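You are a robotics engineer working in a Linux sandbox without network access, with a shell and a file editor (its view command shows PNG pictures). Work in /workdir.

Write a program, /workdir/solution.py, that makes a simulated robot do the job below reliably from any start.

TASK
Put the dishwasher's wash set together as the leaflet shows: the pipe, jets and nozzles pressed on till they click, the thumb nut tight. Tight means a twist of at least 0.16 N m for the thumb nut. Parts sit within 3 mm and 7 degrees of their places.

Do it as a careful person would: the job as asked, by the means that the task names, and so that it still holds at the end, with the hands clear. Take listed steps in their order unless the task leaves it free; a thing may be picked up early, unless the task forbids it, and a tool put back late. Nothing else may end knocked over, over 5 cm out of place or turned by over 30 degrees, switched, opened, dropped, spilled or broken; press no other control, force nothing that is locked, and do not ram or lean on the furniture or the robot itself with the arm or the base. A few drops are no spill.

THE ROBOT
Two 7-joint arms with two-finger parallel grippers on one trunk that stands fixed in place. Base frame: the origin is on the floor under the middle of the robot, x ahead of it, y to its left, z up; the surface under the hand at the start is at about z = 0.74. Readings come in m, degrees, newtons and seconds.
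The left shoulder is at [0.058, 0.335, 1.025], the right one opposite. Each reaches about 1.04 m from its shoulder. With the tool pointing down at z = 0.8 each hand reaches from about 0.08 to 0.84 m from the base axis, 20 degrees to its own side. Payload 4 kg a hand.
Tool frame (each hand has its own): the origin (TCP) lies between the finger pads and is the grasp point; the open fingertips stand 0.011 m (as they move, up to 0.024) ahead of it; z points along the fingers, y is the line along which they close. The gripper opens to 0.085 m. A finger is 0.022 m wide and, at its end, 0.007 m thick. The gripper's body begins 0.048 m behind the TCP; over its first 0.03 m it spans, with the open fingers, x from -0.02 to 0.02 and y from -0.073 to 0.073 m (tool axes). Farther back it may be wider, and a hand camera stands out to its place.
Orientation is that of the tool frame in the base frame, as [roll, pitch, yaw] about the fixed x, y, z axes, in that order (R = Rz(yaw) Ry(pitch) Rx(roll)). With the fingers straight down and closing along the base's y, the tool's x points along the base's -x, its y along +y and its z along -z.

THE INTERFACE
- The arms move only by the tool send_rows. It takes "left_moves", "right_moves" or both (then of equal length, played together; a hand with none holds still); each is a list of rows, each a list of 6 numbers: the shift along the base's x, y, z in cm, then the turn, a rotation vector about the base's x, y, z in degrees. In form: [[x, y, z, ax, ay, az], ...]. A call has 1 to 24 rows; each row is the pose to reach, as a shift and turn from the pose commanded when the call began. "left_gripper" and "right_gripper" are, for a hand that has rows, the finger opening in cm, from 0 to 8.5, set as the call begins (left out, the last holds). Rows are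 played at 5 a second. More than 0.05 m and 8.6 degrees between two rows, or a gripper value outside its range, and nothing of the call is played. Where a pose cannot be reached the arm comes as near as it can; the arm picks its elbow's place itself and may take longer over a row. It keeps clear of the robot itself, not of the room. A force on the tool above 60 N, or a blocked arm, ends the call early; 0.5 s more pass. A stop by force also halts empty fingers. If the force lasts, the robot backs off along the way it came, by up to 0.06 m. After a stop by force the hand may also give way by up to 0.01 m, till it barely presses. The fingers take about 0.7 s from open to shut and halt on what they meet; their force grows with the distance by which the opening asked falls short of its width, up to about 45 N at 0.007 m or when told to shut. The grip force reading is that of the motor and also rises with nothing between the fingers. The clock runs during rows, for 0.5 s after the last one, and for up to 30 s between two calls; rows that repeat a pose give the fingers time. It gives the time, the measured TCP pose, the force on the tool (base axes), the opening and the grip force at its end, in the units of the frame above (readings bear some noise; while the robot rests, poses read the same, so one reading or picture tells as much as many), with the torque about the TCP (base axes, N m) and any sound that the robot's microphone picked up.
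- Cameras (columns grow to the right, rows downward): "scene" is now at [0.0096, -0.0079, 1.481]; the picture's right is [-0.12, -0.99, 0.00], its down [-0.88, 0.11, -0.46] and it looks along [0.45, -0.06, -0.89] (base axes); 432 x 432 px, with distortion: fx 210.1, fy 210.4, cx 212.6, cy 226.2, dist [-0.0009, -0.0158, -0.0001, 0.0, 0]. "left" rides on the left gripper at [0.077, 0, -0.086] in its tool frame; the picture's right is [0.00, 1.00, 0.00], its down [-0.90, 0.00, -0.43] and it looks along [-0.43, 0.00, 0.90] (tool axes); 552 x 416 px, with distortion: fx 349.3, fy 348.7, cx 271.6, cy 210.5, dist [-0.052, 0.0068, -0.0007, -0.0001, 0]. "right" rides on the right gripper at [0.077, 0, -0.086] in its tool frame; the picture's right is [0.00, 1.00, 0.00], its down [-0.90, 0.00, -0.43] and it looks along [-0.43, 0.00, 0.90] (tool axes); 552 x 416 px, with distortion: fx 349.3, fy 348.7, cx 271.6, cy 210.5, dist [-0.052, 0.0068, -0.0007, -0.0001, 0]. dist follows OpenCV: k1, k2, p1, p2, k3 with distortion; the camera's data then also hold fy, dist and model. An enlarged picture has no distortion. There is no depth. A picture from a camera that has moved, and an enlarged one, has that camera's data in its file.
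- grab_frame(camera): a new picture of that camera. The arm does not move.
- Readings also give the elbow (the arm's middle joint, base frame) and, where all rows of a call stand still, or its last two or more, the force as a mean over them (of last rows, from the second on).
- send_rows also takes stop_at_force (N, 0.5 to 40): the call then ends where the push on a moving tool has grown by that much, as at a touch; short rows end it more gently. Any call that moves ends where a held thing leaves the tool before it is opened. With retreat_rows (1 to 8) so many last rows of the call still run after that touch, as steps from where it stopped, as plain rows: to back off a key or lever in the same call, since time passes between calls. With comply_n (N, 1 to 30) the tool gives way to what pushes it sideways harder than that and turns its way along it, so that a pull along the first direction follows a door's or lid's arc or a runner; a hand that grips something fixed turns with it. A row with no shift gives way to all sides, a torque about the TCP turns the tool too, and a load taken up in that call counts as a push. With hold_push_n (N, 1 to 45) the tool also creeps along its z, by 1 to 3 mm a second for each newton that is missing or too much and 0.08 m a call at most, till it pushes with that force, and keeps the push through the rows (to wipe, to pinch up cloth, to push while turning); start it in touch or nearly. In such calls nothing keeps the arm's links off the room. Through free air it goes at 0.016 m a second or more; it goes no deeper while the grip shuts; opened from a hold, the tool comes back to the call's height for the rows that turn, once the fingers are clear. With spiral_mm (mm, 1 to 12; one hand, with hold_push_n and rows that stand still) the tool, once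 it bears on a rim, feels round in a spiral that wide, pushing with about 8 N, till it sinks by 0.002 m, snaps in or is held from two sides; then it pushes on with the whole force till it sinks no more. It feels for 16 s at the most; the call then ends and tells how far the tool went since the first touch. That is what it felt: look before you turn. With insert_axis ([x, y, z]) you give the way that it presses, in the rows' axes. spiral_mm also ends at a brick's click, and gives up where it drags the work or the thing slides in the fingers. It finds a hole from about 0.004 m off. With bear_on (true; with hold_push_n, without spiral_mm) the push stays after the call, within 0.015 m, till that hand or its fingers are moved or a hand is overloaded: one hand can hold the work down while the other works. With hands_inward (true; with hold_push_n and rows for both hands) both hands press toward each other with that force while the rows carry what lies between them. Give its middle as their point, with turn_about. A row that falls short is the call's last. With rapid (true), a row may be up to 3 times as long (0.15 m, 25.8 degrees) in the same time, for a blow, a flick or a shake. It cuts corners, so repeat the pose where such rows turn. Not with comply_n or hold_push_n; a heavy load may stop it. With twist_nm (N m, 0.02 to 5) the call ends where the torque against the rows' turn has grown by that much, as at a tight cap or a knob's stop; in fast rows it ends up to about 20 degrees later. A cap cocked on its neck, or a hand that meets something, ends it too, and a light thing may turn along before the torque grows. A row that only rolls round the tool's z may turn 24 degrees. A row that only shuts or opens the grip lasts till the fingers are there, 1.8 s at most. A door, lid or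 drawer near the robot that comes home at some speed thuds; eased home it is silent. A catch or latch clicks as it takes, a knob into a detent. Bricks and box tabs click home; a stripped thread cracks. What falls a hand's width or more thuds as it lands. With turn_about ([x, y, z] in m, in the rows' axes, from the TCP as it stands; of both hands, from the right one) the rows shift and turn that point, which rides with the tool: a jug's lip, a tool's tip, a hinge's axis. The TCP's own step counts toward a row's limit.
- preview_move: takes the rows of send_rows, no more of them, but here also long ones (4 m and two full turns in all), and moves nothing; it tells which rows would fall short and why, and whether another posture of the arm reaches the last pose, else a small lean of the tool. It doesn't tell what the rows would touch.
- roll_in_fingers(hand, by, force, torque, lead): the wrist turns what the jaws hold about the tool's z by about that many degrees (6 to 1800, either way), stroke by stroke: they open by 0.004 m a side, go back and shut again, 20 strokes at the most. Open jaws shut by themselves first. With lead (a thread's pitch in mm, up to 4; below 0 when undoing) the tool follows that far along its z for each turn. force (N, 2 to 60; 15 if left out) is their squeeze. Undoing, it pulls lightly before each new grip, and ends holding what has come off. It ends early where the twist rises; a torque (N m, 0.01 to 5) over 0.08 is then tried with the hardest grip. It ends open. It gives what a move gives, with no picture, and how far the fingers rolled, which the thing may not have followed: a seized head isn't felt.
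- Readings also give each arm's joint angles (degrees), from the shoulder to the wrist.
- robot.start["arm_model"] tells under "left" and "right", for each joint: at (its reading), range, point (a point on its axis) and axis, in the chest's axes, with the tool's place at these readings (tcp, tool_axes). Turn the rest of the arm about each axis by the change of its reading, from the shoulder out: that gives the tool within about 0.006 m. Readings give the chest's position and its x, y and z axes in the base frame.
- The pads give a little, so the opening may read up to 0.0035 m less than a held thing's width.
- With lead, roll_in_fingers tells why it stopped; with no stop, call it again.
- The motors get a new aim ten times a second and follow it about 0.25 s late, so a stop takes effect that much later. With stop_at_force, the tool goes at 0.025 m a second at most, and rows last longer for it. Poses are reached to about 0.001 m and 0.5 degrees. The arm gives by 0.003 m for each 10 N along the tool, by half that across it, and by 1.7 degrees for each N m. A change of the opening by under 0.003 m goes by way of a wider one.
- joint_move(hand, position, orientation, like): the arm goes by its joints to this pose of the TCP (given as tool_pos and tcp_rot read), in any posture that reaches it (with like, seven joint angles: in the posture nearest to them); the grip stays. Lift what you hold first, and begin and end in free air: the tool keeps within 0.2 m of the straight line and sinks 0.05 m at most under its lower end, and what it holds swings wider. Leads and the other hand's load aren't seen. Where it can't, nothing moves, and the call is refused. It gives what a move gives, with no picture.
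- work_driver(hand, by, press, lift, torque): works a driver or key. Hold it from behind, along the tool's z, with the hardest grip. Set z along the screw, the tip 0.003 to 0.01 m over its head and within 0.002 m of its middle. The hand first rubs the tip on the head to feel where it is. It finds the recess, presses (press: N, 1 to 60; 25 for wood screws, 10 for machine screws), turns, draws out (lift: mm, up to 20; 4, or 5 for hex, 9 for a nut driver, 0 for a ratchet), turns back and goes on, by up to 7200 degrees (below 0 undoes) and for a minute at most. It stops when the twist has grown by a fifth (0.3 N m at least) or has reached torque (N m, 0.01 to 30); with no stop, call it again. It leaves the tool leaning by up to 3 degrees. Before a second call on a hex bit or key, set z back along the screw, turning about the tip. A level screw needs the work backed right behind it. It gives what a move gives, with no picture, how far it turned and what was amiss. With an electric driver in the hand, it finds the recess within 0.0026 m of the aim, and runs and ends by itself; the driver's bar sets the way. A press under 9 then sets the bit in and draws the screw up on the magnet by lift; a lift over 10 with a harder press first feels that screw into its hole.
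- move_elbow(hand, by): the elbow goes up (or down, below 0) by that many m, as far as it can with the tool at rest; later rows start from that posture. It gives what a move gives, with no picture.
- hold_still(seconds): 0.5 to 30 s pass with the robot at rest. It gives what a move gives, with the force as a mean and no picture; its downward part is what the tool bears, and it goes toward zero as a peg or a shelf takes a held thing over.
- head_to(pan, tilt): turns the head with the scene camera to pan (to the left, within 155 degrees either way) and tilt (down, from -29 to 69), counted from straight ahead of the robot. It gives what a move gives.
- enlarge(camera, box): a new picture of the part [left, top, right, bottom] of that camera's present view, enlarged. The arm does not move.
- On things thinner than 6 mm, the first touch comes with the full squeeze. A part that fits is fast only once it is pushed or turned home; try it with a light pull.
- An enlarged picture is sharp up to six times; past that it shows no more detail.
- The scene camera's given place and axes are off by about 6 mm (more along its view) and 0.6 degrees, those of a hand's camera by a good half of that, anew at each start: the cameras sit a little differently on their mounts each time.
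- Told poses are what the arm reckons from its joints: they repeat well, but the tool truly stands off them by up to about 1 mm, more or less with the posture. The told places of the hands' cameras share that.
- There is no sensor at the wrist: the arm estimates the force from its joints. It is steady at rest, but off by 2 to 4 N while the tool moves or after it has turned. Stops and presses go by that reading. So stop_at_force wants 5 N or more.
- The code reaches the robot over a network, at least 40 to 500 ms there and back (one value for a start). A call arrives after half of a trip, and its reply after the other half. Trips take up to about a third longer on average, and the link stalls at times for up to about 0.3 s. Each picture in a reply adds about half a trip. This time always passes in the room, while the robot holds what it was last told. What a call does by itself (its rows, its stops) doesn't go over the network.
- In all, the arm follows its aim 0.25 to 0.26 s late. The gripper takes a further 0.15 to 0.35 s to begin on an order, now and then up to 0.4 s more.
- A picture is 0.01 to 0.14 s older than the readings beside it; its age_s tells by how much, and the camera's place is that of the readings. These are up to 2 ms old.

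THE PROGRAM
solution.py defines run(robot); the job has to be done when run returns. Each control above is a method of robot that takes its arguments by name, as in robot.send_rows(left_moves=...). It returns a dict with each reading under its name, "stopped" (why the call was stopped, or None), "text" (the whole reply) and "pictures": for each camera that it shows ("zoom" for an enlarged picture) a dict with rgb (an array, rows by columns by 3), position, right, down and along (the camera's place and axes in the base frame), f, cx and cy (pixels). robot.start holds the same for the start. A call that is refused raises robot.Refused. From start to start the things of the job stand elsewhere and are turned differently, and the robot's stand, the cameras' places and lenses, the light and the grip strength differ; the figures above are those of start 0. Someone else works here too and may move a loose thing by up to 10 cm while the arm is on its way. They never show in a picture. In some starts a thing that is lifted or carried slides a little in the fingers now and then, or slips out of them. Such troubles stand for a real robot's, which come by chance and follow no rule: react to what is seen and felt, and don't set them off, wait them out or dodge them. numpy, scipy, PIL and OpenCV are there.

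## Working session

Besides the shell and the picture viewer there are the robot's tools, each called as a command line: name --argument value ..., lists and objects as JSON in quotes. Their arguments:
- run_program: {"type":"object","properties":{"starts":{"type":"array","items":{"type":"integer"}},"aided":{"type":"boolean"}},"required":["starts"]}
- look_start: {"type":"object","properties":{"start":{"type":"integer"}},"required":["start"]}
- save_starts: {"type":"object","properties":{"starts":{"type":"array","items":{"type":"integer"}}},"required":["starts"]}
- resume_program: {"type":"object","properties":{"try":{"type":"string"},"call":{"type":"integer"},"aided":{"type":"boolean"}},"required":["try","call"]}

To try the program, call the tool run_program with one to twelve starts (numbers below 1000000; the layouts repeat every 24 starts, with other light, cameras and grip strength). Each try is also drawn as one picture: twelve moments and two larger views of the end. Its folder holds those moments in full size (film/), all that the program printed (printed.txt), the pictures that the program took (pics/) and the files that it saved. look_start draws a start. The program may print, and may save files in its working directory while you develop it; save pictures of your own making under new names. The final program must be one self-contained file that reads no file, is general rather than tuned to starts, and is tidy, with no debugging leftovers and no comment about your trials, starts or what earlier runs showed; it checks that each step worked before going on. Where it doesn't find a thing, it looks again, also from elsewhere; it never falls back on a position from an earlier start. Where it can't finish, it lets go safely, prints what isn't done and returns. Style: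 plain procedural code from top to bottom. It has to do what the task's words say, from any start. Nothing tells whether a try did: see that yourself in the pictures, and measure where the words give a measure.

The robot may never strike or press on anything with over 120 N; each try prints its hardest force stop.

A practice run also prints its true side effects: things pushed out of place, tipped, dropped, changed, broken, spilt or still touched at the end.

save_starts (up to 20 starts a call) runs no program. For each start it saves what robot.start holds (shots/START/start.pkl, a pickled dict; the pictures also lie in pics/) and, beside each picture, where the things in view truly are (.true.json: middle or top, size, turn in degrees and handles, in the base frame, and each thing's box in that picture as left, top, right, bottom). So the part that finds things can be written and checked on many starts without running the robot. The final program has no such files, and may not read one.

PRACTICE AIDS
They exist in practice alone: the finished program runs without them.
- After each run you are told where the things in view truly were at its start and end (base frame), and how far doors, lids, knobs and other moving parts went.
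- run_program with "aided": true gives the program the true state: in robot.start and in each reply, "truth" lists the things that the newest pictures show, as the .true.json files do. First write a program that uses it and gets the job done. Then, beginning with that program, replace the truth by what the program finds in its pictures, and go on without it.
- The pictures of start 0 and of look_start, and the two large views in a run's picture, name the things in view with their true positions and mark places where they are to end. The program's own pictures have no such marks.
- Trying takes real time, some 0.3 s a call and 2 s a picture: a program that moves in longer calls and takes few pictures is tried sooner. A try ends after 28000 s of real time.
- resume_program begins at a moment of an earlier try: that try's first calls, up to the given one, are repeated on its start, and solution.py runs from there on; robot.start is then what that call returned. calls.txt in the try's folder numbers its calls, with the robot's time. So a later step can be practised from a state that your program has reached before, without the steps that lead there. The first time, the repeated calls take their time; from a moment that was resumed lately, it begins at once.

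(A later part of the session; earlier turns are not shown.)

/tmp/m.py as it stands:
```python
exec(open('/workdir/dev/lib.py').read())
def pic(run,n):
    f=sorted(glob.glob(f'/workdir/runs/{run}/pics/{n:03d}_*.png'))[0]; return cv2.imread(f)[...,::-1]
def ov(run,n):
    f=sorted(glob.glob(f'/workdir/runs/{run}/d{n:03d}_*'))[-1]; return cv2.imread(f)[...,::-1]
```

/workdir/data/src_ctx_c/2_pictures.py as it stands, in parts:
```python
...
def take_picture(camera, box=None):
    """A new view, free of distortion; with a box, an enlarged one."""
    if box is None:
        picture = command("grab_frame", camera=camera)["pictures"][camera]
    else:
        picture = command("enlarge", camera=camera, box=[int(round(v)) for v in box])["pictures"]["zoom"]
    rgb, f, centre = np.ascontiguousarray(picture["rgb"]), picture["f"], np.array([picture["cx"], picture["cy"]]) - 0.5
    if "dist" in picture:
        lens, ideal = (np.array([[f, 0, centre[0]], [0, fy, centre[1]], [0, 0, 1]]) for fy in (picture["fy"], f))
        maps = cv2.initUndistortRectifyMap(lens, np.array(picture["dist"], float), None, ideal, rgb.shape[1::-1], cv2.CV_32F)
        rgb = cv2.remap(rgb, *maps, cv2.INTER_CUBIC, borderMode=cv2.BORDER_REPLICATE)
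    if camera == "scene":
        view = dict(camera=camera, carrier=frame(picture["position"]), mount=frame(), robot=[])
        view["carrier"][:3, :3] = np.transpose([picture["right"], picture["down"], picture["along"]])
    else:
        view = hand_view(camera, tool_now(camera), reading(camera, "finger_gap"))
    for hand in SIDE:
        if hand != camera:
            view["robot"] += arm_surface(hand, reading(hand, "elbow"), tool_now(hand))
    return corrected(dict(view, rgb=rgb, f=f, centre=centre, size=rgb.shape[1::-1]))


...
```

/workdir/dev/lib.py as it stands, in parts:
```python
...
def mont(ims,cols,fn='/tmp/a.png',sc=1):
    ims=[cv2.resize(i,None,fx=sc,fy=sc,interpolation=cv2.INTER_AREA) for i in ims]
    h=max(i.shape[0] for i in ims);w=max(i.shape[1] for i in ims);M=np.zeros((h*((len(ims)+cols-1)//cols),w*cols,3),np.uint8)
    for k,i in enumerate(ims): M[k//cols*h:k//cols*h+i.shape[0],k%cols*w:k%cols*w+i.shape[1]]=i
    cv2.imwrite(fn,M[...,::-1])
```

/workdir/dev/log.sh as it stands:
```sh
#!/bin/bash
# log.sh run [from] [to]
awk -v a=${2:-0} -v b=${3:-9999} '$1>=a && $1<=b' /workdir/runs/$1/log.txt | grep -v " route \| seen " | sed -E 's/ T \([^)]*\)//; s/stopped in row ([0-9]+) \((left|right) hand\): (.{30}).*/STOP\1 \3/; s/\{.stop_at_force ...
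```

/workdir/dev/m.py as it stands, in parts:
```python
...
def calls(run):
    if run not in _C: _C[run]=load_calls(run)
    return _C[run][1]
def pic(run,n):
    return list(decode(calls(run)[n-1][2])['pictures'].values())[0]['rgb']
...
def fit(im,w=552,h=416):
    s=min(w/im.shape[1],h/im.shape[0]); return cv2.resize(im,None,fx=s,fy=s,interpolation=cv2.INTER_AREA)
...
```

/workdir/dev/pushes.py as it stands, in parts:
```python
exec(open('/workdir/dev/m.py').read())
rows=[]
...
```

```bash
cd /workdir; dev/log.sh 037_start103 82 125 | cut -c1-140; echo ...; dev/log.sh 037_start103 192 222 | cut -c1-140; python - <<'E'
exec(open('/workdir/dev/m.py').read())
r='037_start103';C=calls(r)
ns=[i+1 for i,c in enumerate(C) if c[0] in('enlarge','grab_frame') and (93<i<106 or 197<i<216)]
print(ns)
ims=[]
for n in ns:
    im=fit(pic(r,n),330,249).copy();cv2.putText(im,str(n),(3,15),0,.5,(255,255,255),2);ims.append(im)
mont(ims[:20],5)
E
```

```text
82 185 held ring (0.124 0.471 0.262) 0.591 1
83 185 plate 66 <-0.3 -0.3 -0.1 y-0.1 t0.0> 1
84 190    >  f9 [460.3 -19.5 905.4 y-105 t1] F (2.3 0 0.2) gap 31.5
84 190 pushed (0.325 0.309 22.8) drop 24 None
87 192 seated ring <-0.1 0.1 1.5 y0.0 t0.0> 0.821
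87 192 ===== ('wash arm', 0)
87 192 plan left seat 1.35 0.042 [617.2 236.0 771.3 y10 t0] [460.8 -19.8 898.9 y-90 t0] 0.008 
90 199 measured wash arm <619.9 236.5 740.0 y9.2 t0.0> 0.946
91 203    >  f12 [619.1 236.2 771.2 y9 t-0] F (0.5 -0.2 1.4) gap 54.2
92 205 gripped (-0.0956 -0.775 0.617) 42 (0.5 0.7 1.1)
93 207 DROPPED wash arm [620.2 235.9 842.0 y9 t0]
94 209    > hold_still {'seconds': 2} [292.1 -621.5 1030.0 y-64 t-0] F (1.3 -0.1 0.6) gap 85.1
94 209 SEARCH wash arm (0.62 0.236 0.81)
96 212 plan left seat 1.22 0.042 [605.3 227.9 771.3 y14 t0] [460.8 -19.8 898.9 y-90 t0] 0.008 
99 215 measured wash arm <608.3 228.2 740.0 y14.3 t0.0> 0.269
105 227 INSPECTED wash arm <608.4 228.7 739.6 y14.0 t0.0> 0.449
105 227 SEARCH wash arm (0.605 0.228 0.74)
107 238 plan left seat 1.23 0.042 [613.3 228.0 771.3 y14 t0] [460.8 -19.8 898.9 y-90 t0] 0.008 
110 242 measured wash arm <621.5 232.3 740.0 y13.7 t0.0> 0.968
111 246    >  f12 [621.4 232.6 771.1 y14 t-0] F (1 0.4 0.5) gap 53.9
112 248 gripped (0.0326 0.0544 0.217) 42 (0.9 0.4 -0.3)
115 258 held wash arm (-0.146 0.458 -0.583) -0.365 0.9
116 258 plate 57 <-0.0 -0.3 -0.1 y-0.0 t0.0> 1
117 265    >  f9 [460.5 -20.2 907.0 y-91 t-1] F (1.9 1.7 -0.5) gap 42
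117 265 pushed (0.58 0.533 7.3) drop 8 None
120 268 seated wash arm <-0.4 0.0 -0.4 y0.4 t0.0> 0.9
120 268 ===== ('jet', 0)
120 268 plan left seat 0.219 0.019 [608.2 60.3 766.5 y-90 t0] [460.8 45.2 910.5 y-105 t0] 0 
123 272 measured jet <609.2 61.7 739.6 y0.0 t0.0> 1
124 277    >  f12 [608.8 61.6 765.9 y-90 t-0] F (0.3 0.2 -0.9) gap 31.1
125 278 gripped (-0.435 -0.119 -0.649) 18.9 (0.5 0 -1)
...
193 400 measured rinse arm <702.1 -319.0 740.0 y109.6 t0.0> 0.89
194 404    >  f12 [702.1 -319.1 766.0 y-70 t-0] F (-0.1 -0.9 0.9) gap 44.4
195 406 gripped (0.0804 -0.174 -0.0107) 31.8 (-0.4 -0.5 0.7)
197 410    >  {} [702.2 -319.0 837.0 y-70 t-0] F (-0.3 0.6 0.4) gap 0 STOP1 the held thing left the tool; 
197 410 DROPPED rinse arm [702.2 -319.0 837.0 y-70 t-0]
198 413    > hold_still {'seconds': 2} [702.1 -319.0 837.0 y-70 t-0] F (-0.4 0.9 -0.5) gap 0
198 413 SEARCH rinse arm (0.702 -0.319 0.81)
200 419 plan right seat 1 0.032 [675.2 -323.4 766.5 y-68 t0] [460.8 -19.8 942.1 y-0 t0] 0 
203 424 measured rinse arm <676.2 -326.1 740.0 y111.6 t0.0> 0.297
210 439 INSPECTED rinse arm <675.8 -325.9 746.8 y-69.0 t2.9> 0.58
210 439 SEARCH rinse arm (0.675 -0.323 0.74)
212 448 plan right seat 1 0.032 [675.2 -323.4 766.5 y-68 t0] [460.8 -19.8 942.1 y-0 t0] 0 
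215 454 measured rinse arm <678.1 -330.0 740.0 y111.6 t0.0> 0.407
222 469 INSPECTED rinse arm <675.2 -323.8 747.4 y111.1 t3.2> 0.575
222 469 SEARCH rinse arm (0.675 -0.323 0.74)
[96, 98, 99, 101, 102, 104, 105, 200, 202, 203, 206, 207, 209, 210, 212, 214, 215]
```

View /tmp/a.png

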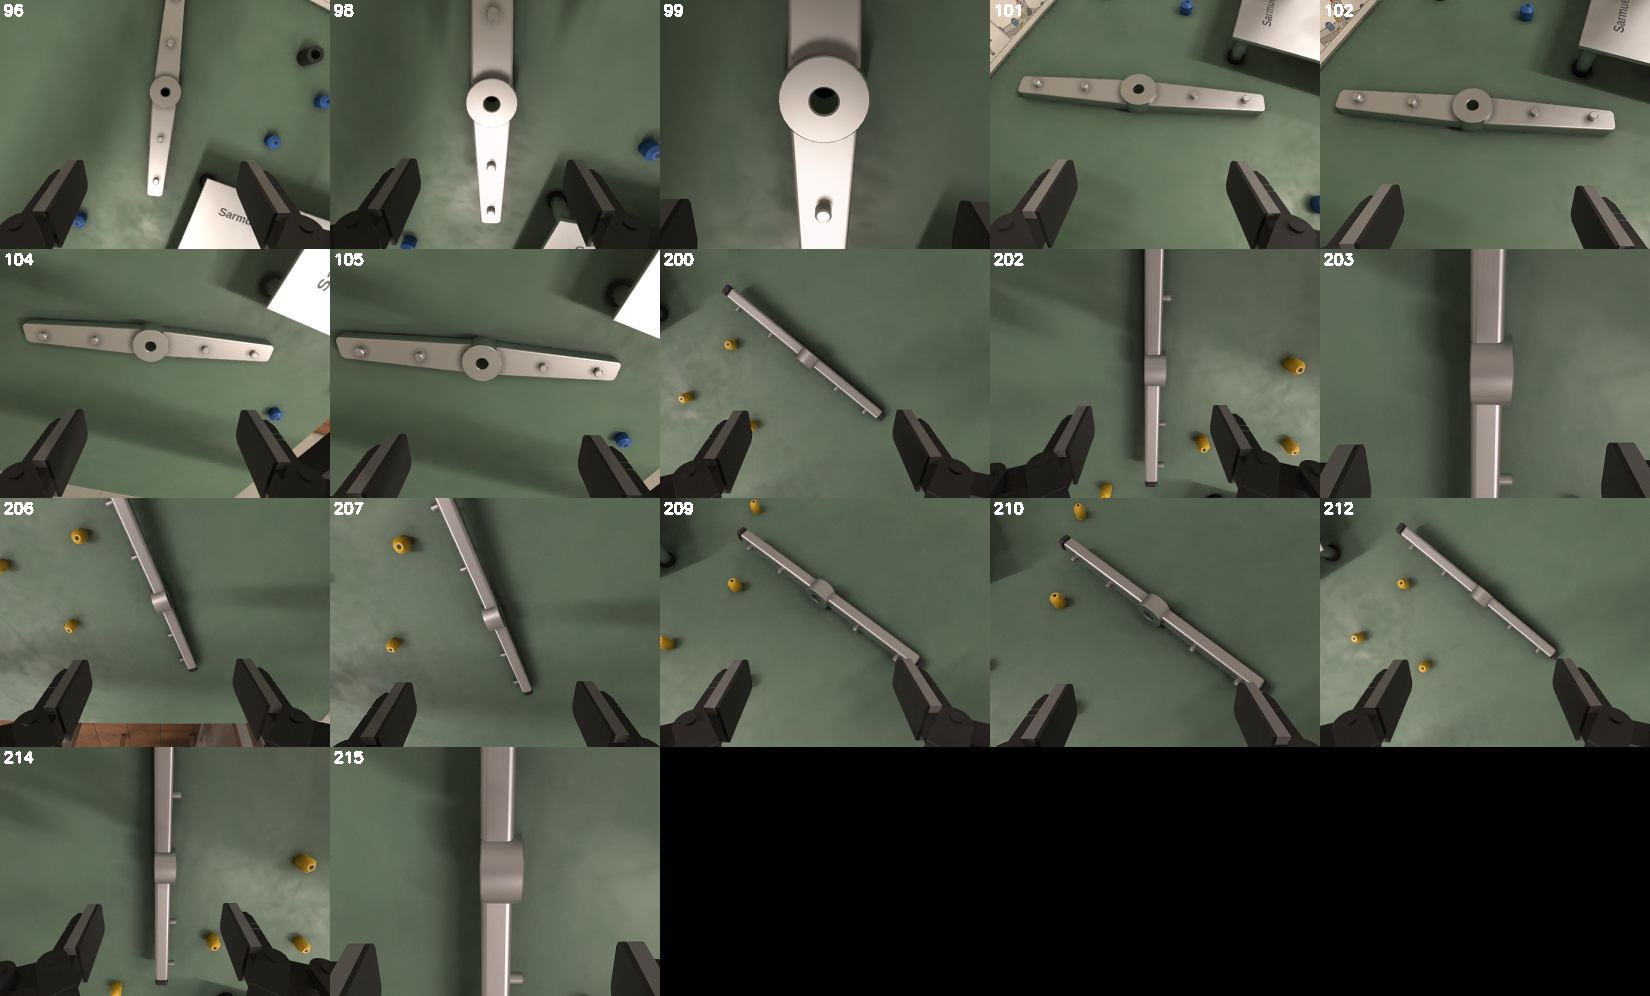

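```bash
cd /workdir; n=$(grep "===== ('nozzle', 2)" runs/037_start106/log.txt | cut -d' ' -f1); dev/log.sh 037_start106 $n $((n+48)) | grep -v "  f" | cut -c1-120; echo; grep -E "strokes|NUT|seated nut|gripped|twist" runs/037_start101/log.txt | sed -n '/strokes/,$p' | sed -E 's/ F \([^)]*\)//; s/\{.twist_nm.: 0.35\}//; s/stopped in row.*/STOP/' | awk '/seated/{printf "z%s ",$7;next} /gripped/{printf "| ";next} /strokes|NUT/{print;next} {printf "%s ",$NF}'
```

```text
236 514 seated nozzle <0.1 -0.1 0.8 y0.0 t0.0> 1
236 514 ===== ('nozzle', 2)
236 514 plan right seat 0.164 0.014 [471.8 -737.7 767.4 y90 t0] [557.5 -507.7 957.4 y112 t0] 0 
239 518 measured nozzle <472.7 -738.4 740.3 y0.0 t0.0> 1
241 523 gripped (0.645 -0.184 -0.306) 14 (2 -1.6 0.4)
244 528 held nozzle (3.91 0.02 1.67) -32.4 0.619
248 539 plan right seat 0.17 0.014 [471.8 -737.7 767.4 y90 t0] [557.5 -507.7 957.4 y112 t0] 0 
251 541 measured nozzle <469.1 -747.0 740.3 y0.0 t0.0> 0.438
257 552 INSPECTED nozzle <488.7 -728.4 793.6 y46.1 t39.6> 0.167
257 552 plan right seat 0.168 0.014 [468.1 -751.8 767.4 y75 t0] [557.5 -507.7 957.4 y112 t0] 0 
260 560 measured nozzle <467.7 -753.4 740.3 y0.0 t0.0> 0.75
262 566 gripped (-0.396 -0.0288 -0.406) 14 (1.1 0.9 1.3)
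265 571 held nozzle (3.53 0.126 -0.88) -31 0.892
269 582 plan right seat 0.233 0.014 [468.1 -751.8 767.4 y-45 t0] [557.5 -507.7 957.4 y-23 t0] 0 
272 587 measured nozzle <473.2 -754.9 740.3 y0.0 t0.0> 0.604
279 601 INSPECTED nozzle <470.5 -747.4 747.4 y74.9 t90.0> 0.968
279 601 plan right seat 0.626 0.014 [192.6 -600.8 768.9 y-90 t-10] [558.8 -508.7 958.9 y-38 t-10] 0 
282 608 measured nozzle <192.7 -598.9 740.3 y0.0 t0.0> 1
284 614 gripped (0.108 -0.172 -0.143) 13.6 (1.2 -0.2 1.2)

260 488 strokes 1.67 right [435.3 -102.7 970.0 y165 t0] 180
| 28.7 z-0.1 | 28.7 z-0.6 | 28.7 z-1.4 | 28.7 z-2.0 | 28.7 z-2.6 | 28.7 z-3.1 | 28.7 z-3.8 | 28.7 z-4.5 | 28.7 z-5.1 | 28.7 z-5.8 | 28.7 z-6.3 | 28.4 z-7.0 | STOP STOP STOP z-7.0 | 28.7 z-7.0 | STOP STOP 28.7 z-6.8 | 28.7 z-7.0 | 28.7 z-6.8 | 28.7 z-6.8 | STOP 28.4 z-7.0 | 28.7 z-6.8 | 28.7 z-6.9 | STOP 28.4 z-6.9 400 807 NUT 1 -6.88
402 808 strokes 1.67 right [435.3 -102.7 970.0 y165 t0] 180
| STOP STOP STOP z-7.0 | 28.7 z-6.7 | 28.7 z-7.1 | STOP STOP 28.4 z-6.9 | STOP 28.4 z-7.1 437 876 NUT 2 -7
| 
```

```bash
cd /workdir; wc -l src/*; cat src/1_geometry.py src/2_pictures.py
```

```text
   290 src/1_geometry.py
   288 src/2_pictures.py
   331 src/3_finding.py
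   251 src/4_motion.py
   113 src/5_survey.py
   264 src/6_planning.py
   482 src/7_handling.py
    91 src/8_job.py
    62 src/9_debug.py
  2172 total
"""Put the dishwasher's wash set together with a two-armed robot.

The head camera surveys the table. Each hand camera is calibrated on the sump plate and then
measures every part before it is gripped, while it is held and after it has been seated.

Lengths are in metres and angles in degrees; only the drawings of the things are in millimetres.
A hand's pose is [x, y, z, yaw, tilt]: yaw is the direction of its camera side, and a positive tilt
swings the fingers toward that side. A thing's place is a 4 x 4 frame at the middle of its
underside; the plate's frame is at the middle of its top, with x along its length.
"""
import cv2
import numpy as np
from scipy import ndimage
from scipy.spatial.transform import Rotation

MM = 0.001
TABLE_Z, TABLE_HALF = 0.74, np.array([0.378, 0.65])
SIDE = {"left": 1, "right": -1}
SHOULDER = {hand: np.array([0.058, 0.335 * side, 1.025]) for hand, side in SIDE.items()}
UPPER_ARM, FOREARM, WRIST_TO_TCP = 0.4208, 0.3143, 0.3095
CAMERA_POSITION, CAMERA_PITCH = (0.077, 0.0, -0.086), 25.5
WIDE_OPEN = 0.085
FINGER_PLAY = 0.012
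HOVER, TRAVEL_TOP = 0.07, TABLE_Z + 0.38
AMPLE_ROOM = 0.03
WALL_GAP = 0.2
SURE = 0.85
TILTS, STEEP_TILTS = (0, 10, -10, 20, -20, 28, -28, 36, 44), (-38, 52, 60)
TILT_RANGE = (-42, 60)

PLATE_HALF, PLATE_HEIGHT = np.array([165, 95]) * MM, 49 * MM
SPINDLE = (0, 20)
SOCKET = (0, -58)
HOLES = [(-110, -40), (110, -40)]

# body: (radius, height) profiles of the turned pieces; top, underside: circles that show there;
# bar: half length, half width at the hub and at the end, height; studs: distances from the hub;
# grip: width, and height of the fingertips; entry: how far the part travels into its seat;
# seat: how high its underside then is above the plate; rests: how it may lean when it has fallen.
PARTS = {
    "basket": dict(body=[[(19, 0), (21.3, 3), (21.3, 35)], [(27.7, 35.5), (27.7, 38.2)]], top=[(17, 38.4)],
                   colour="red", grip=(9, 42), entry=35, seat=-35, rests=(79, 143)),
    "pipe": dict(body=[[(13, 0), (13.7, 2), (13.7, 15)], [(16.9, 15), (16.9, 61), (16, 62)]],
                 top=[(10.3, 61.3)], underside=[(10.8, 0)],
                 colour="grey", grip=(34, 34), entry=10, seat=1.5, rests=(90, 180), clicks=True),
    "ring": dict(body=[[(15.2, 0), (15.9, 0.8), (15.9, 9.2), (15.2, 10)]],
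                 top=[(6.3, 9.2)], underside=[(6.3, 0.8)],
                 colour="white", grip=(32, 1.5), entry=91, seat=69, rests=(90,), reversible=True),
    "wash arm": dict(body=[[(21, 0), (21, 24)]], top=[(20.25, 24), (7.1, 24)],
                     bar=(150, 16, 10.7, 16), studs=(65, 125), stud=(4.5, 23), slant=12,
                     colour="steel", grip=(42, 9), entry=81, seat=79, rests=(10, 20)),
    "jet": dict(body=[[(9.4, 0.2), (9.55, 12.6), (4.7, 17)]], top=[(2.85, 17)], underside=[(4.8, 0.8)],
                colour="blue", grip=(19, 2.5), entry=7, seat=95, rests=(90, 137, 180), clicks=True),
    "spacer": dict(body=[[(11.3, 0), (12, 0.7), (12, 23.3), (11.3, 24)]],
                   top=[(6.3, 23.2)], underside=[(6.3, 0.8)],
                   colour="black", grip=(24, 8), entry=57, seat=103, rests=(90,), reversible=True),
    "rinse arm": dict(body=[[(16, 0), (16, 18)]], top=[(15.2, 18), (7.1, 18)],
                      bar=(140, 7, 7, 14), studs=(58, 112), stud=(3, 21), slant=25,
                      colour="steel", grip=(32, 3), entry=33, seat=127, rests=(10, 20)),
    "nozzle": dict(body=[[(6.95, 0.2), (7.09, 12.4), (3.4, 16.8)]], top=[(2.07, 16.8)], underside=[(3.3, 0.8)],
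                   colour="yellow", grip=(14, 2.5), entry=7, seat=141, rests=(90, 130, 180), clicks=True),
    "nut": dict(body=[[(8.5, 0), (8.5, 5)], [(14.5, 5), (14.5, 15), (13.8, 15.6)]],
                top=[(14, 15.5), (4.35, 15.6)], underside=[(8.5, 0), (4.35, 0)],
                colour="yellow", grip=(29, 5), entry=7, seat=153, rests=(40, 90, 180)),
}
ARMS = {"wash arm": 0, "rinse arm": 90}
CARRIER = {"jet": "wash arm", "nozzle": "rinse arm"}
STEPS = [(kind, index) for kind in PARTS for index in range({"basket": 2, "jet": 4, "nozzle": 4}.get(kind, 1))]
NUT_TRAVEL, NUT_PITCH, NUT_TWIST = 7 * MM, 1.25 * MM, 0.35

# What the program knows at the moment; run() fills it.
world = {}


# ---------------------------------------------------------------- frames and shapes

def wrap(angle, period=360):
    return (angle + period / 2) % period - period / 2


def heading(vector):
    return np.degrees(np.arctan2(vector[1], vector[0]))


def toward(angle):
    angle = np.radians(angle)
    return np.stack([np.cos(angle), np.sin(angle), 0 * angle], -1)


def unit(vectors):
    return vectors / (np.linalg.norm(vectors, axis=-1, keepdims=True) + 1e-12)


def frame(position=(0, 0, 0), yaw=0.0, pitch=0.0):
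    (cy, cp), (sy, sp) = np.cos(np.radians([yaw, pitch])), np.sin(np.radians([yaw, pitch]))
    return np.array([[cy * cp, -sy, -cy * sp, position[0]], [sy * cp, cy, -sy * sp, position[1]],
                     [sp, 0, cp, position[2]], [0, 0, 0, 1]])


def nudge(shift=(0, 0, 0), turn=(0, 0, 0)):
    """The frame of a shift and a rotation vector, or the frames of many."""
    result = np.zeros(np.shape(turn)[:-1] + (4, 4)) + np.eye(4)
    result[..., :3, :3], result[..., :3, 3] = Rotation.from_rotvec(turn, degrees=True).as_matrix(), shift
    return result


def lean_of(place):
    return np.degrees(np.arccos(np.clip(place[2, 2], -1, 1)))


def moved(place, points):
    return np.asarray(points) @ place[:3, :3].T + place[:3, 3]


def tool_frame(pose):
    return frame(pose[:3], pose[3], pose[4]) * [1, -1, -1, 1]


def pose_of(tool):
    return np.array([*tool[:3, 3], heading([-tool[1, 1], tool[0, 1]]), heading([-tool[2, 2], tool[2, 0]])])


def raised(pose, height):
    return pose + [0, 0, height, 0, 0]


def between(a, b, step):
    a, b = np.array(a, float), np.array(b, float)
    return np.linspace(a, b, 2 + int(np.linalg.norm(b - a, axis=-1).max() / step))


def turned(profile, centre=(0, 0)):
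    """Surface points of a convex turned piece."""
    rings = np.vstack([between(a, b, 6) for a, b in zip(profile, profile[1:] + [(2, profile[-1][1])])])
    return np.vstack([r * toward(np.arange(0, 360, 10)) + [*centre, z] for r, z in rings]) * MM


def bar(length, near, far, bottom, top):
    """Surface points of a bar along x that tapers from its middle to both ends."""
    sections = [[(x, -w, bottom), (x, -w, top), (x, w, top), (x, w, bottom)]
                for x, w in [(-length, far), (0, near), (length, far)]]
    rails = np.vstack([between(a, b, 6) for a, b in zip(sections, sections[1:])])
    return np.vstack([between(rails[:, i], rails[:, i + 1], 6) for i in range(3)]).reshape(-1, 3) * MM


def on_leaflet(across, up):
    """Points on the leaflet's leaning board, measured from the middle of its lower edge."""
    across, up = np.meshgrid(across, up)
    return np.stack([0.512 * up, across, 0.859 * up], -1).reshape(-1, 3) * MM


def build_solids():
    """Every thing as a list of convex pieces."""
    solids = {kind: [turned(profile) for profile in part["body"]] for kind, part in PARTS.items()}
    solids["basket"].append(np.vstack([bar(21.3, 4, 4, 38, 54.5), bar(19.8, 2.5, 2.5, 54.5, 56)]))
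    for kind in ARMS:
        (length, near, far, top), (radius, height) = PARTS[kind]["bar"], PARTS[kind]["stud"]
        solids[kind].append(bar(length, near, far, 0, top))
        solids[kind] += [turned([(radius, top), (radius, height)], (end * x, 0))
                         for x in PARTS[kind]["studs"] for end in (-1, 1)]
    solids["plate"] = [bar(165, 95, 95, -4, 0), turned([(19, 0), (19, 11)], SOCKET),
                       turned([(15, 0), (15, 69)], SPINDLE), turned([(6, 69), (6, 146), (4, 160)], SPINDLE)]
    solids["plate"] += [turned([(11, -49), (8, -4)], (x, y)) for x in (-150, 150) for y in (-80, 80)]
    solids["leaflet"] = [on_leaflet(np.linspace(-215, 215, 40), np.linspace(0, 305, 28))]
    return solids


SOLIDS = build_solids()
FLAT_PIECES = [("plate", 0), ("wash arm", 1)]


def fingertip(gap):
    """How far the fingertips stand ahead of the TCP at this opening."""
    return np.sqrt(0.0571 ** 2 - (gap / 2 - 0.0049) ** 2) - 0.0325


def hand_boxes(gap):
    """The hand as boxes [low corner, high corner] in its tool frame, the two pads first."""
    tip, half = fingertip(gap), gap / 2
    fingers = [(0.011, half, half + 0.008, tip - 0.012, tip),
               (0.011, half, half + 0.016, tip - 0.028, tip - 0.012),
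               (0.012, half, half + 0.024, tip - 0.04, tip - 0.028),
               (0.02, half, half + 0.032, tip - 0.06, tip - 0.04),
               (0.02, half, min(half + 0.05, 0.075), -0.06, tip - 0.06)]
    boxes = [[(-x, min(side * near, side * far), back), (x, max(side * near, side * far), front)]
             for x, near, far, back, front in fingers for side in (-1, 1)]
    body = [(-0.02, 0.02, 0.062 + 0.14 * gap, -0.1, -0.048), (-0.038, 0.038, 0.038, -0.16, -0.083),
            (-0.046, 0.046, 0.046, -0.36, -0.14), (0.06, 0.1, 0.024, -0.115, -0.078),
            (0.03, 0.07, 0.01, -0.13, -0.098), (0.03, 0.08, 0.047, -0.165, -0.13),
            (-0.058, -0.03, 0.02, -0.12, -0.072)]
    return np.array(boxes + [[(x0, -y, back), (x1, y, front)] for x0, x1, y, back, front in body])


def corners(boxes):
    return np.stack([boxes[:, [i & 1, i >> 1 & 1, i >> 2], [0, 1, 2]] for i in range(8)], 1)


def arm_surface(hand, elbow, tool):
    """Surface points of the upper arm, the forearm and the hand, drawn generously."""
    wrist, palm = moved(tool, [(0, 0, -WRIST_TO_TCP), (0.015, 0, -0.075)])
    ball = np.vstack([np.cos(a) * toward(np.arange(0, 360, 30)) + [0, 0, np.sin(a)] for a in np.linspace(-1.3, 1.3, 5)])
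    links = [(SHOULDER[hand] + 0.075 * ball, elbow + 0.07 * ball), (elbow + 0.07 * ball, wrist + 0.06 * ball),
             (wrist + 0.06 * ball, palm + 0.11 * ball)]
    return [between(a, b, 0.03).reshape(-1, 3) for a, b in links]


def on_plate(hand, xy=(0, 0), height=0, yaw=0):
    """A place on the plate, where this hand has measured it."""
    return world["plate_for"].get(hand, world["plate"]) @ frame(np.array([*xy, height]) * MM, yaw)


def about_spindle(hand, turn, rise=0.0):
    """The motion that turns things about the spindle."""
    return on_plate(hand, SPINDLE) @ frame((0, 0, rise), turn) @ np.linalg.inv(on_plate(hand, SPINDLE))


def table_height():
    return world["plate"][2, 3] - PLATE_HEIGHT


def of_kind(kind, seated):
    return [thing for thing in world["things"] if thing["kind"] == kind and thing["seated"] == seated]


def nearest_loose(kind, place, within):
    ways = [(np.linalg.norm((thing["place"] - place)[:2, 3]), thing) for thing in of_kind(kind, False)]
    return min(ways + [(within, None)], key=lambda way: way[0])[1]


def body_of(kind):
    return SOLIDS[kind][:len(PARTS[kind]["body"])]


def radius_of(kind):
    return max(radius for profile in PARTS[kind]["body"] for radius, _ in profile) * MM


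def bounds_of(kind):
    return np.array([(points.min(0), points.max(0)) for points in SOLIDS[kind]])


def middle_of(kind, place):
    return moved(place, (0, 0, np.vstack(SOLIDS[kind])[:, 2].max() / 2))


def lowest_of(kind, place):
    return moved(place, np.vstack(SOLIDS[kind] if kind in ARMS else body_of(kind)))[:, 2].min()


def resting_place(kind, lean):
    """The place of a part that leans on level ground, with its middle above the origin."""
    place = frame(pitch=lean)
    return frame((-middle_of(kind, place)[0], 0, -lowest_of(kind, place))) @ place


def at_rest(kind, place, lean):
    """The place of the part on the same spot of the ground, with another lean."""
    spot = (*middle_of(kind, place)[:2], lowest_of(kind, place))
    return frame(spot, heading(place[:, 1]) - 90) @ resting_place(kind, lean)


def nearest_rest(kind, lean):
    return min((0, *PARTS[kind]["rests"]), key=lambda rest: abs(rest - lean))


def over_plate(points, border):
    return (np.abs(moved(np.linalg.inv(world["plate"]), points)[..., :2]) < PLATE_HALF - border).all(-1)


def over_table(points, border):
    return (np.abs(moved(np.linalg.inv(world["table"]), points)[..., :2]) < TABLE_HALF - border).all(-1)


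def has_fallen(kind, place):
    return lean_of(place) > (7 if kind == "basket" else 30)


def spins_freely(kind, place):
    """Whether the part looks the same from all sides at this place."""
    return kind != "basket" and kind not in ARMS and abs(place[2, 2]) > 0.9998


def remember(kind, place, seated=False, score=SURE, inspected=False):
    world["things"].append(dict(kind=kind, place=place, seated=seated, score=min(score, SURE) + inspected, inspected=inspected))


def forget(thing):
    world["things"] = [other for other in world["things"] if other is not thing]


# ---------------------------------------------------------------- readings and pictures

def command(name, **arguments):
    """Call the robot and keep its readings. A refused move counts as one that stopped at once."""
    try:
        reply = getattr(world["robot"], name)(**arguments)
    except world["robot"].Refused as refusal:
        dbg("REFUSED", name, refusal)  #dbg
        return dict(stopped=str(refusal))
    if "left_tool_pos" in reply:
        world["reading"] = reply
    dbg_call(name, arguments, reply)  #dbg
    return reply


def reading(hand, name):
    return np.array(world["reading"][hand + "_" + name], float)


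def wrist_roll(hand):
    return -SIDE[hand] * reading(hand, "joint angles")[6]


def tool_now(hand):
    tool = frame(reading(hand, "tool_pos"))
    tool[:3, :3] = Rotation.from_euler("xyz", reading(hand, "tcp_rot"), degrees=True).as_matrix()
    return tool


def camera_frame(view, correction):
    """Where the camera truly is: the correction holds its shift and turn on its mount, then the
    lean of what carries it."""
    carrier = view["carrier"].copy()
    carrier[:3, :3] = nudge(turn=correction[6:])[:3, :3] @ carrier[:3, :3]
    return carrier @ view["mount"] @ nudge(correction[:3], correction[3:6])


def corrected(view, correction=None):
    correction = world["correction"][view["camera"]] if correction is None else correction
    return dict(view, frame=camera_frame(view, correction))


def hand_view(hand, tool, gap=WIDE_OPEN):
    """The hand camera's view from this tool frame, still without a picture."""
    lens = world["robot"].start["pictures"][hand]
    mount = frame(CAMERA_POSITION, 0, CAMERA_PITCH) @ frame(yaw=90)
    return corrected(dict(camera=hand, carrier=tool, mount=mount, f=lens["f"], size=lens["rgb"].shape[1::-1],
                          centre=np.array([lens["cx"], lens["cy"]]) - 0.5, robot=list(moved(tool, corners(hand_boxes(gap)[:11])))))


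def take_picture(camera, box=None):
    """A new view, free of distortion; with a box, an enlarged one."""
    if box is None:
        picture = command("grab_frame", camera=camera)["pictures"][camera]
    else:
        picture = command("enlarge", camera=camera, box=[int(round(v)) for v in box])["pictures"]["zoom"]
    rgb, f, centre = np.ascontiguousarray(picture["rgb"]), picture["f"], np.array([picture["cx"], picture["cy"]]) - 0.5
    if "dist" in picture:
        lens, ideal = (np.array([[f, 0, centre[0]], [0, fy, centre[1]], [0, 0, 1]]) for fy in (picture["fy"], f))
        maps = cv2.initUndistortRectifyMap(lens, np.array(picture["dist"], float), None, ideal, rgb.shape[1::-1], cv2.CV_32F)
        rgb = cv2.remap(rgb, *maps, cv2.INTER_CUBIC, borderMode=cv2.BORDER_REPLICATE)
    if camera == "scene":
        view = dict(camera=camera, carrier=frame(picture["position"]), mount=frame(), robot=[])
        view["carrier"][:3, :3] = np.transpose([picture["right"], picture["down"], picture["along"]])
    else:
        view = hand_view(camera, tool_now(camera), reading(camera, "finger_gap"))
    for hand in SIDE:
        if hand != camera:
            view["robot"] += arm_surface(hand, reading(hand, "elbow"), tool_now(hand))
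    return corrected(dict(view, rgb=rgb, f=f, centre=centre, size=rgb.shape[1::-1]))


def take_close_up(hand, point, radius):
    """An enlarged view of what lies within this radius of a point."""
    view = hand_view(hand, tool_now(hand))
    size = np.array(view["size"])
    half = size * np.clip(radius * pixels_per_metre(view, point) / size[1], 0.1, 0.5)
    middle = np.clip(project(view, point), half, size - half)
    return take_picture(hand, [*(middle - half), *(middle + half)])


def project(view, points):
    local = (points - view["frame"][:3, 3]) @ view["frame"][:3, :3]
    return view["centre"] + view["f"] * local[..., :2] / np.maximum(local[..., 2:], 0.002)


def back_project(view, pixels, height):
    rays = np.insert((np.asarray(pixels, float) - view["centre"]) / view["f"], 2, 1, axis=-1) @ view["frame"][:3, :3].T
    return view["frame"][:3, 3] + rays * (height - view["frame"][2, 3]) / np.minimum(rays[..., 2:], -0.05)


def pixels_per_metre(view, point):
    return view["f"] / np.linalg.norm(point - view["frame"][:3, 3])


def sample(image, pixels):
    """The image's values at these pixels, and 0 outside it."""
    grid = np.clip(pixels, -9, 30000).reshape(-1, pixels.shape[-2], 2).astype(np.float32)
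    values = np.concatenate([cv2.remap(image, grid[i:i + 30000], None, cv2.INTER_LINEAR) for i in range(0, len(grid), 30000)])
    return values.reshape(pixels.shape[:-1] + image.shape[2:])


def blank_out(image, view, solids, margin=0.0):
    """Set the image to 0 where these convex solids show in it."""
    for points in solids:
        points = points[(points - view["frame"][:3, 3]) @ view["frame"][:3, 2] > 0.02]
        if len(points) > 2:
            hull = cv2.convexHull(np.round(np.clip(project(view, points), -20000, 20000)).astype(np.int32))
            cv2.fillConvexPoly(image, hull, 0)
            cv2.polylines(image, [hull], True, 0, 1 + int(2 * margin * pixels_per_metre(view, points.mean(0))))
    return image


def solids_of(things):
    return [moved(thing["place"], points) for thing in things for points in SOLIDS[thing["kind"]]]


def open_sight(view, solids=(), margin=0.0005):
    """1 where neither the robot nor these solids are in the way."""
    sight = np.pad(np.ones((view["size"][1] - 8, view["size"][0] - 8), np.float32), 4)
    return blank_out(sight, view, [*view["robot"], *solids], margin)


# ---------------------------------------------------------------- fitting edges
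# An outline is an array of tiny segments, each a pair of points on an edge.

def circle_outline(radius, height, centre=(0, 0), count=36):
    angles = np.linspace(0, 360, count, endpoint=False)[:, None] + [0, 0.1]
    return (radius * toward(angles) + [*centre, height]) * MM


def line_outline(a, b, step):
    points = between(a, b, step)[1:-1]
    return np.stack([points, points + 1e-3 * (np.array(b) - a)], 1) * MM


def rectangle_outline(x, y, height, step):
    points = [(-x, -y, height), (x, -y, height), (x, y, height), (-x, y, height)]
    return np.vstack([line_outline(points[i - 1], points[i], step) for i in range(4)])


def plate_outline():
    return np.vstack([rectangle_outline(165, 95, 0, 7)] + [circle_outline(22.7, 0, hole) for hole in HOLES])


def bar_outline(kind):
    """The edges of a spray arm's top, away from its hub."""
    length, near, far, top = PARTS[kind]["bar"]
    edges = []
    for end in (-1, 1):
        edges += [line_outline((end * 26, side * near, top), (end * (length - 8), side * far, top), 3) for side in (-1, 1)]
        edges += [circle_outline(*PARTS[kind]["stud"], (end * x, 0), 10) for x in PARTS[kind]["studs"]]
    return np.vstack(edges)


def silhouette(view, pieces, place, count=60):
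    """The outline that these convex pieces show against their background, in their own frame."""
    edges = []
    for piece in pieces:
        pixels = project(view, moved(place, piece)).astype(np.float32)
        hull = cv2.convexHull(pixels, returnPoints=False)[:, 0]
        loop = np.append(hull, hull[0])
        way = np.append(0, np.cumsum(np.linalg.norm(np.diff(pixels[loop], axis=0), axis=1)))
        stops = way[-1] * (np.arange(count)[:, None] + [0, 0.2]) / count
        outline = np.stack([np.interp(stops, way, axis) for axis in piece[loop].T], -1)
        edges.append(clear_of(view, outline, place, [other for other in pieces if other is not piece]))
    return np.vstack(edges)


def clear_of(view, outline, place, pieces):
    """The segments of a part's outline that these pieces of it don't overlap in the picture."""
    for piece in pieces:
        hull = cv2.convexHull(project(view, moved(place, piece)).astype(np.float32))
        pixels = project(view, moved(place, outline[:, 0])).tolist()
        outline = outline[np.array([cv2.pointPolygonTest(hull, pixel, False) for pixel in pixels]) < 0]
    return outline


def stud_outline(view, kind, seat):
    """The edges of the stud on which a jet or nozzle sits."""
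    radius, height = PARTS[CARRIER[kind]]["stud"][0], PARTS[kind]["entry"]
    profile = [(radius, 0), (radius, height - 0.8), (radius - 0.8, height)]
    return np.vstack([silhouette(view, [turned(profile)], seat), circle_outline(*profile[-1])])


def face_outline(view, kind, place, bevel=0.0):
    """The circles on that end of a part which faces the camera."""
    rise = unit(moved(np.linalg.inv(place), view["frame"][:3, 3]))[2]
    circles = PARTS[kind]["top"] if rise > 0.3 else PARTS[kind].get("underside", []) if rise < -0.3 else []
    edges = [circle_outline(r + side * bevel, z - bevel) for (r, z), side in zip(circles, (1, -1))]
    return np.reshape(edges, (-1, 2, 3))


def part_outline(view, kind, place, bevel=0.0):
    """The edges of a part that can be relied on; the sides of steel parts mirror their surroundings."""
    face = face_outline(view, kind, place, bevel)
    if kind in ARMS:
        return np.vstack([bar_outline(kind)[::3], face])
    if kind == "basket" and not has_fallen(kind, place):
        handle = SOLIDS[kind][-1:]
        face = np.vstack([clear_of(view, face, place, handle), silhouette(view, handle, place)])
    return np.vstack([silhouette(view, body_of(kind), place), face])


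def in_sight(view, outline, place, solids=()):
    return outline[sample(open_sight(view, solids), project(view, moved(place, outline[:, 0]))) > 0.99]


def edge_field(view, blur):
    """How sharply each pixel lies on an edge, as a vector at twice the angle of the edge's normal."""
    image = cv2.GaussianBlur(np.sqrt(view["rgb"].astype(np.float32) + 4), (0, 0), blur)
    dx, dy = (cv2.Sobel(image, -1, *order) * blur / 8 for order in [(1, 0), (0, 1)])
    xx, yy, xy = (dx * dx).sum(2), (dy * dy).sum(2), (dx * dy).sum(2)
    scale = cv2.dilate(xx + yy, np.ones((2 * int(1.5 * blur) + 1,) * 2)) + 0.2 ** 2
    return np.dstack([xx - yy, 2 * xy]) / scale[..., None]


def edge_agreement(view, field, outline, places):
    """For each place, how well the outline lies along edges of the picture (1 at best)."""
    scores = []
    for some in np.array_split(np.asarray(places), 1 + len(places) // 2000):
        points = outline.reshape(-1, 3) @ some[:, :3, :3].transpose(0, 2, 1) + some[:, None, :3, 3]
        pixels = project(view, points).reshape(len(some), -1, 2, 2)
        tx, ty = np.moveaxis(unit(pixels[:, :, 1] - pixels[:, :, 0]), -1, 0)
        values = sample(field, pixels[:, :, 0])
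        scores.append((values[..., 0] * (ty * ty - tx * tx) - values[..., 1] * 2 * tx * ty).mean(1))
    return np.concatenate(scores)


def nearest_edges(image, segments, window):
    """For each segment in the picture: its normal, the offset to the edge, and whether there is one."""
    along = unit(segments[:, 1] - segments[:, 0])
    normal = along[:, ::-1] * [1, -1]
    steps = np.arange(-window - 1.5, window + 1.6, 0.5)
    line = segments[:, :1] + steps[:, None] * normal[:, None]
    profile = sum(sample(image, line + shift * along[:, None]) for shift in (-1.5, 0, 1.5)) / 3
    slope = np.linalg.norm(profile[:, 2:] - profile[:, :-2], axis=2)
    before, here, after, steps = slope[:, :-2], slope[:, 1:-1], slope[:, 2:], steps[2:-2]
    merit = np.sqrt(here) * (here >= before) * (here > after) * np.exp(-0.7 * (steps / window) ** 2)
    best = np.arange(len(segments)), merit.argmax(1)
    bend = np.minimum(before[best] - 2 * here[best] + after[best], -1e-6)
    offset = steps[best[1]] + 0.25 * np.clip((before[best] - after[best]) / bend, -1, 1)
    return normal, offset, (merit[best] > 0) & (here[best] > 2.5)


def fit_edges(views, segments, spread, windows):
    """Find the corrections x for which segments(x), one array for each view, lie on edges.

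    spread tells how large each correction is likely to be, windows how many pixels are searched
    in each round. Returns x and the share of the segments that ended on an edge."""
    images = [cv2.GaussianBlur(view["rgb"].astype(np.float32), (0, 0), 0.9) for view in views]
    spread = np.array(spread, float)
    x = np.zeros(len(spread))
    if min(map(len, segments(x))) < 12:
        return x, 0.0
    for window in windows:
        now = segments(x * spread)
        normal, offset, found = map(np.concatenate, zip(*[nearest_edges(*pair, window) for pair in zip(images, now)]))
        shifts = [np.vstack(segments((x + step) * spread)) - np.vstack(now) for step in 0.01 * np.eye(len(x))]
        jacobian = np.transpose([(shift[:, 0] * normal).sum(1) / 0.01 for shift in shifts])
        miss = offset
        for tolerance in window * np.array([1, 0.5, 0.3, 0.2, 0.2]):
            weighted = jacobian.T * found / (1 + (miss / tolerance) ** 2) / (0.4 * window) ** 2
            step = np.linalg.solve(weighted @ jacobian + np.eye(len(x)), weighted @ offset - x)
            miss = offset - jacobian @ step
        x = x + step
    dbg_fit(views, segments(x * spread), found & (np.abs(miss) < 0.6 * windows[-1]))  #dbg
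    return x * spread, np.mean(found & (np.abs(miss) < 0.6 * windows[-1]))


def fit_place(view, outline, guesses, freedom):
    """Pick the best of the guessed places and refine it; returns the place and the fit's quality.

    freedom is the likely error of that guess: shifts along its axes, then turns about them."""
    if len(outline) < 12:
        return guesses[0], 0.0
    scale = MM * pixels_per_metre(view, guesses[len(guesses) // 2][:3, 3])
    guess = guesses[np.argmax(edge_agreement(view, edge_field(view, max(1.0, 0.5 * scale)), outline, guesses))]
    windows = np.maximum(scale * np.array([1.5, 1, 0.7]), [3, 2.5, 2])
    x, quality = fit_edges([view], lambda x: [project(view, moved(guess @ nudge(x[:3], x[3:]), outline))], freedom, windows)
    return guess @ nudge(x[:3], x[3:]), quality


def spread_out(place, reach, step):
    steps = np.arange(-reach, reach + step / 2, step)
    return [frame((x, y, 0)) @ place for x in steps for y in steps]
```

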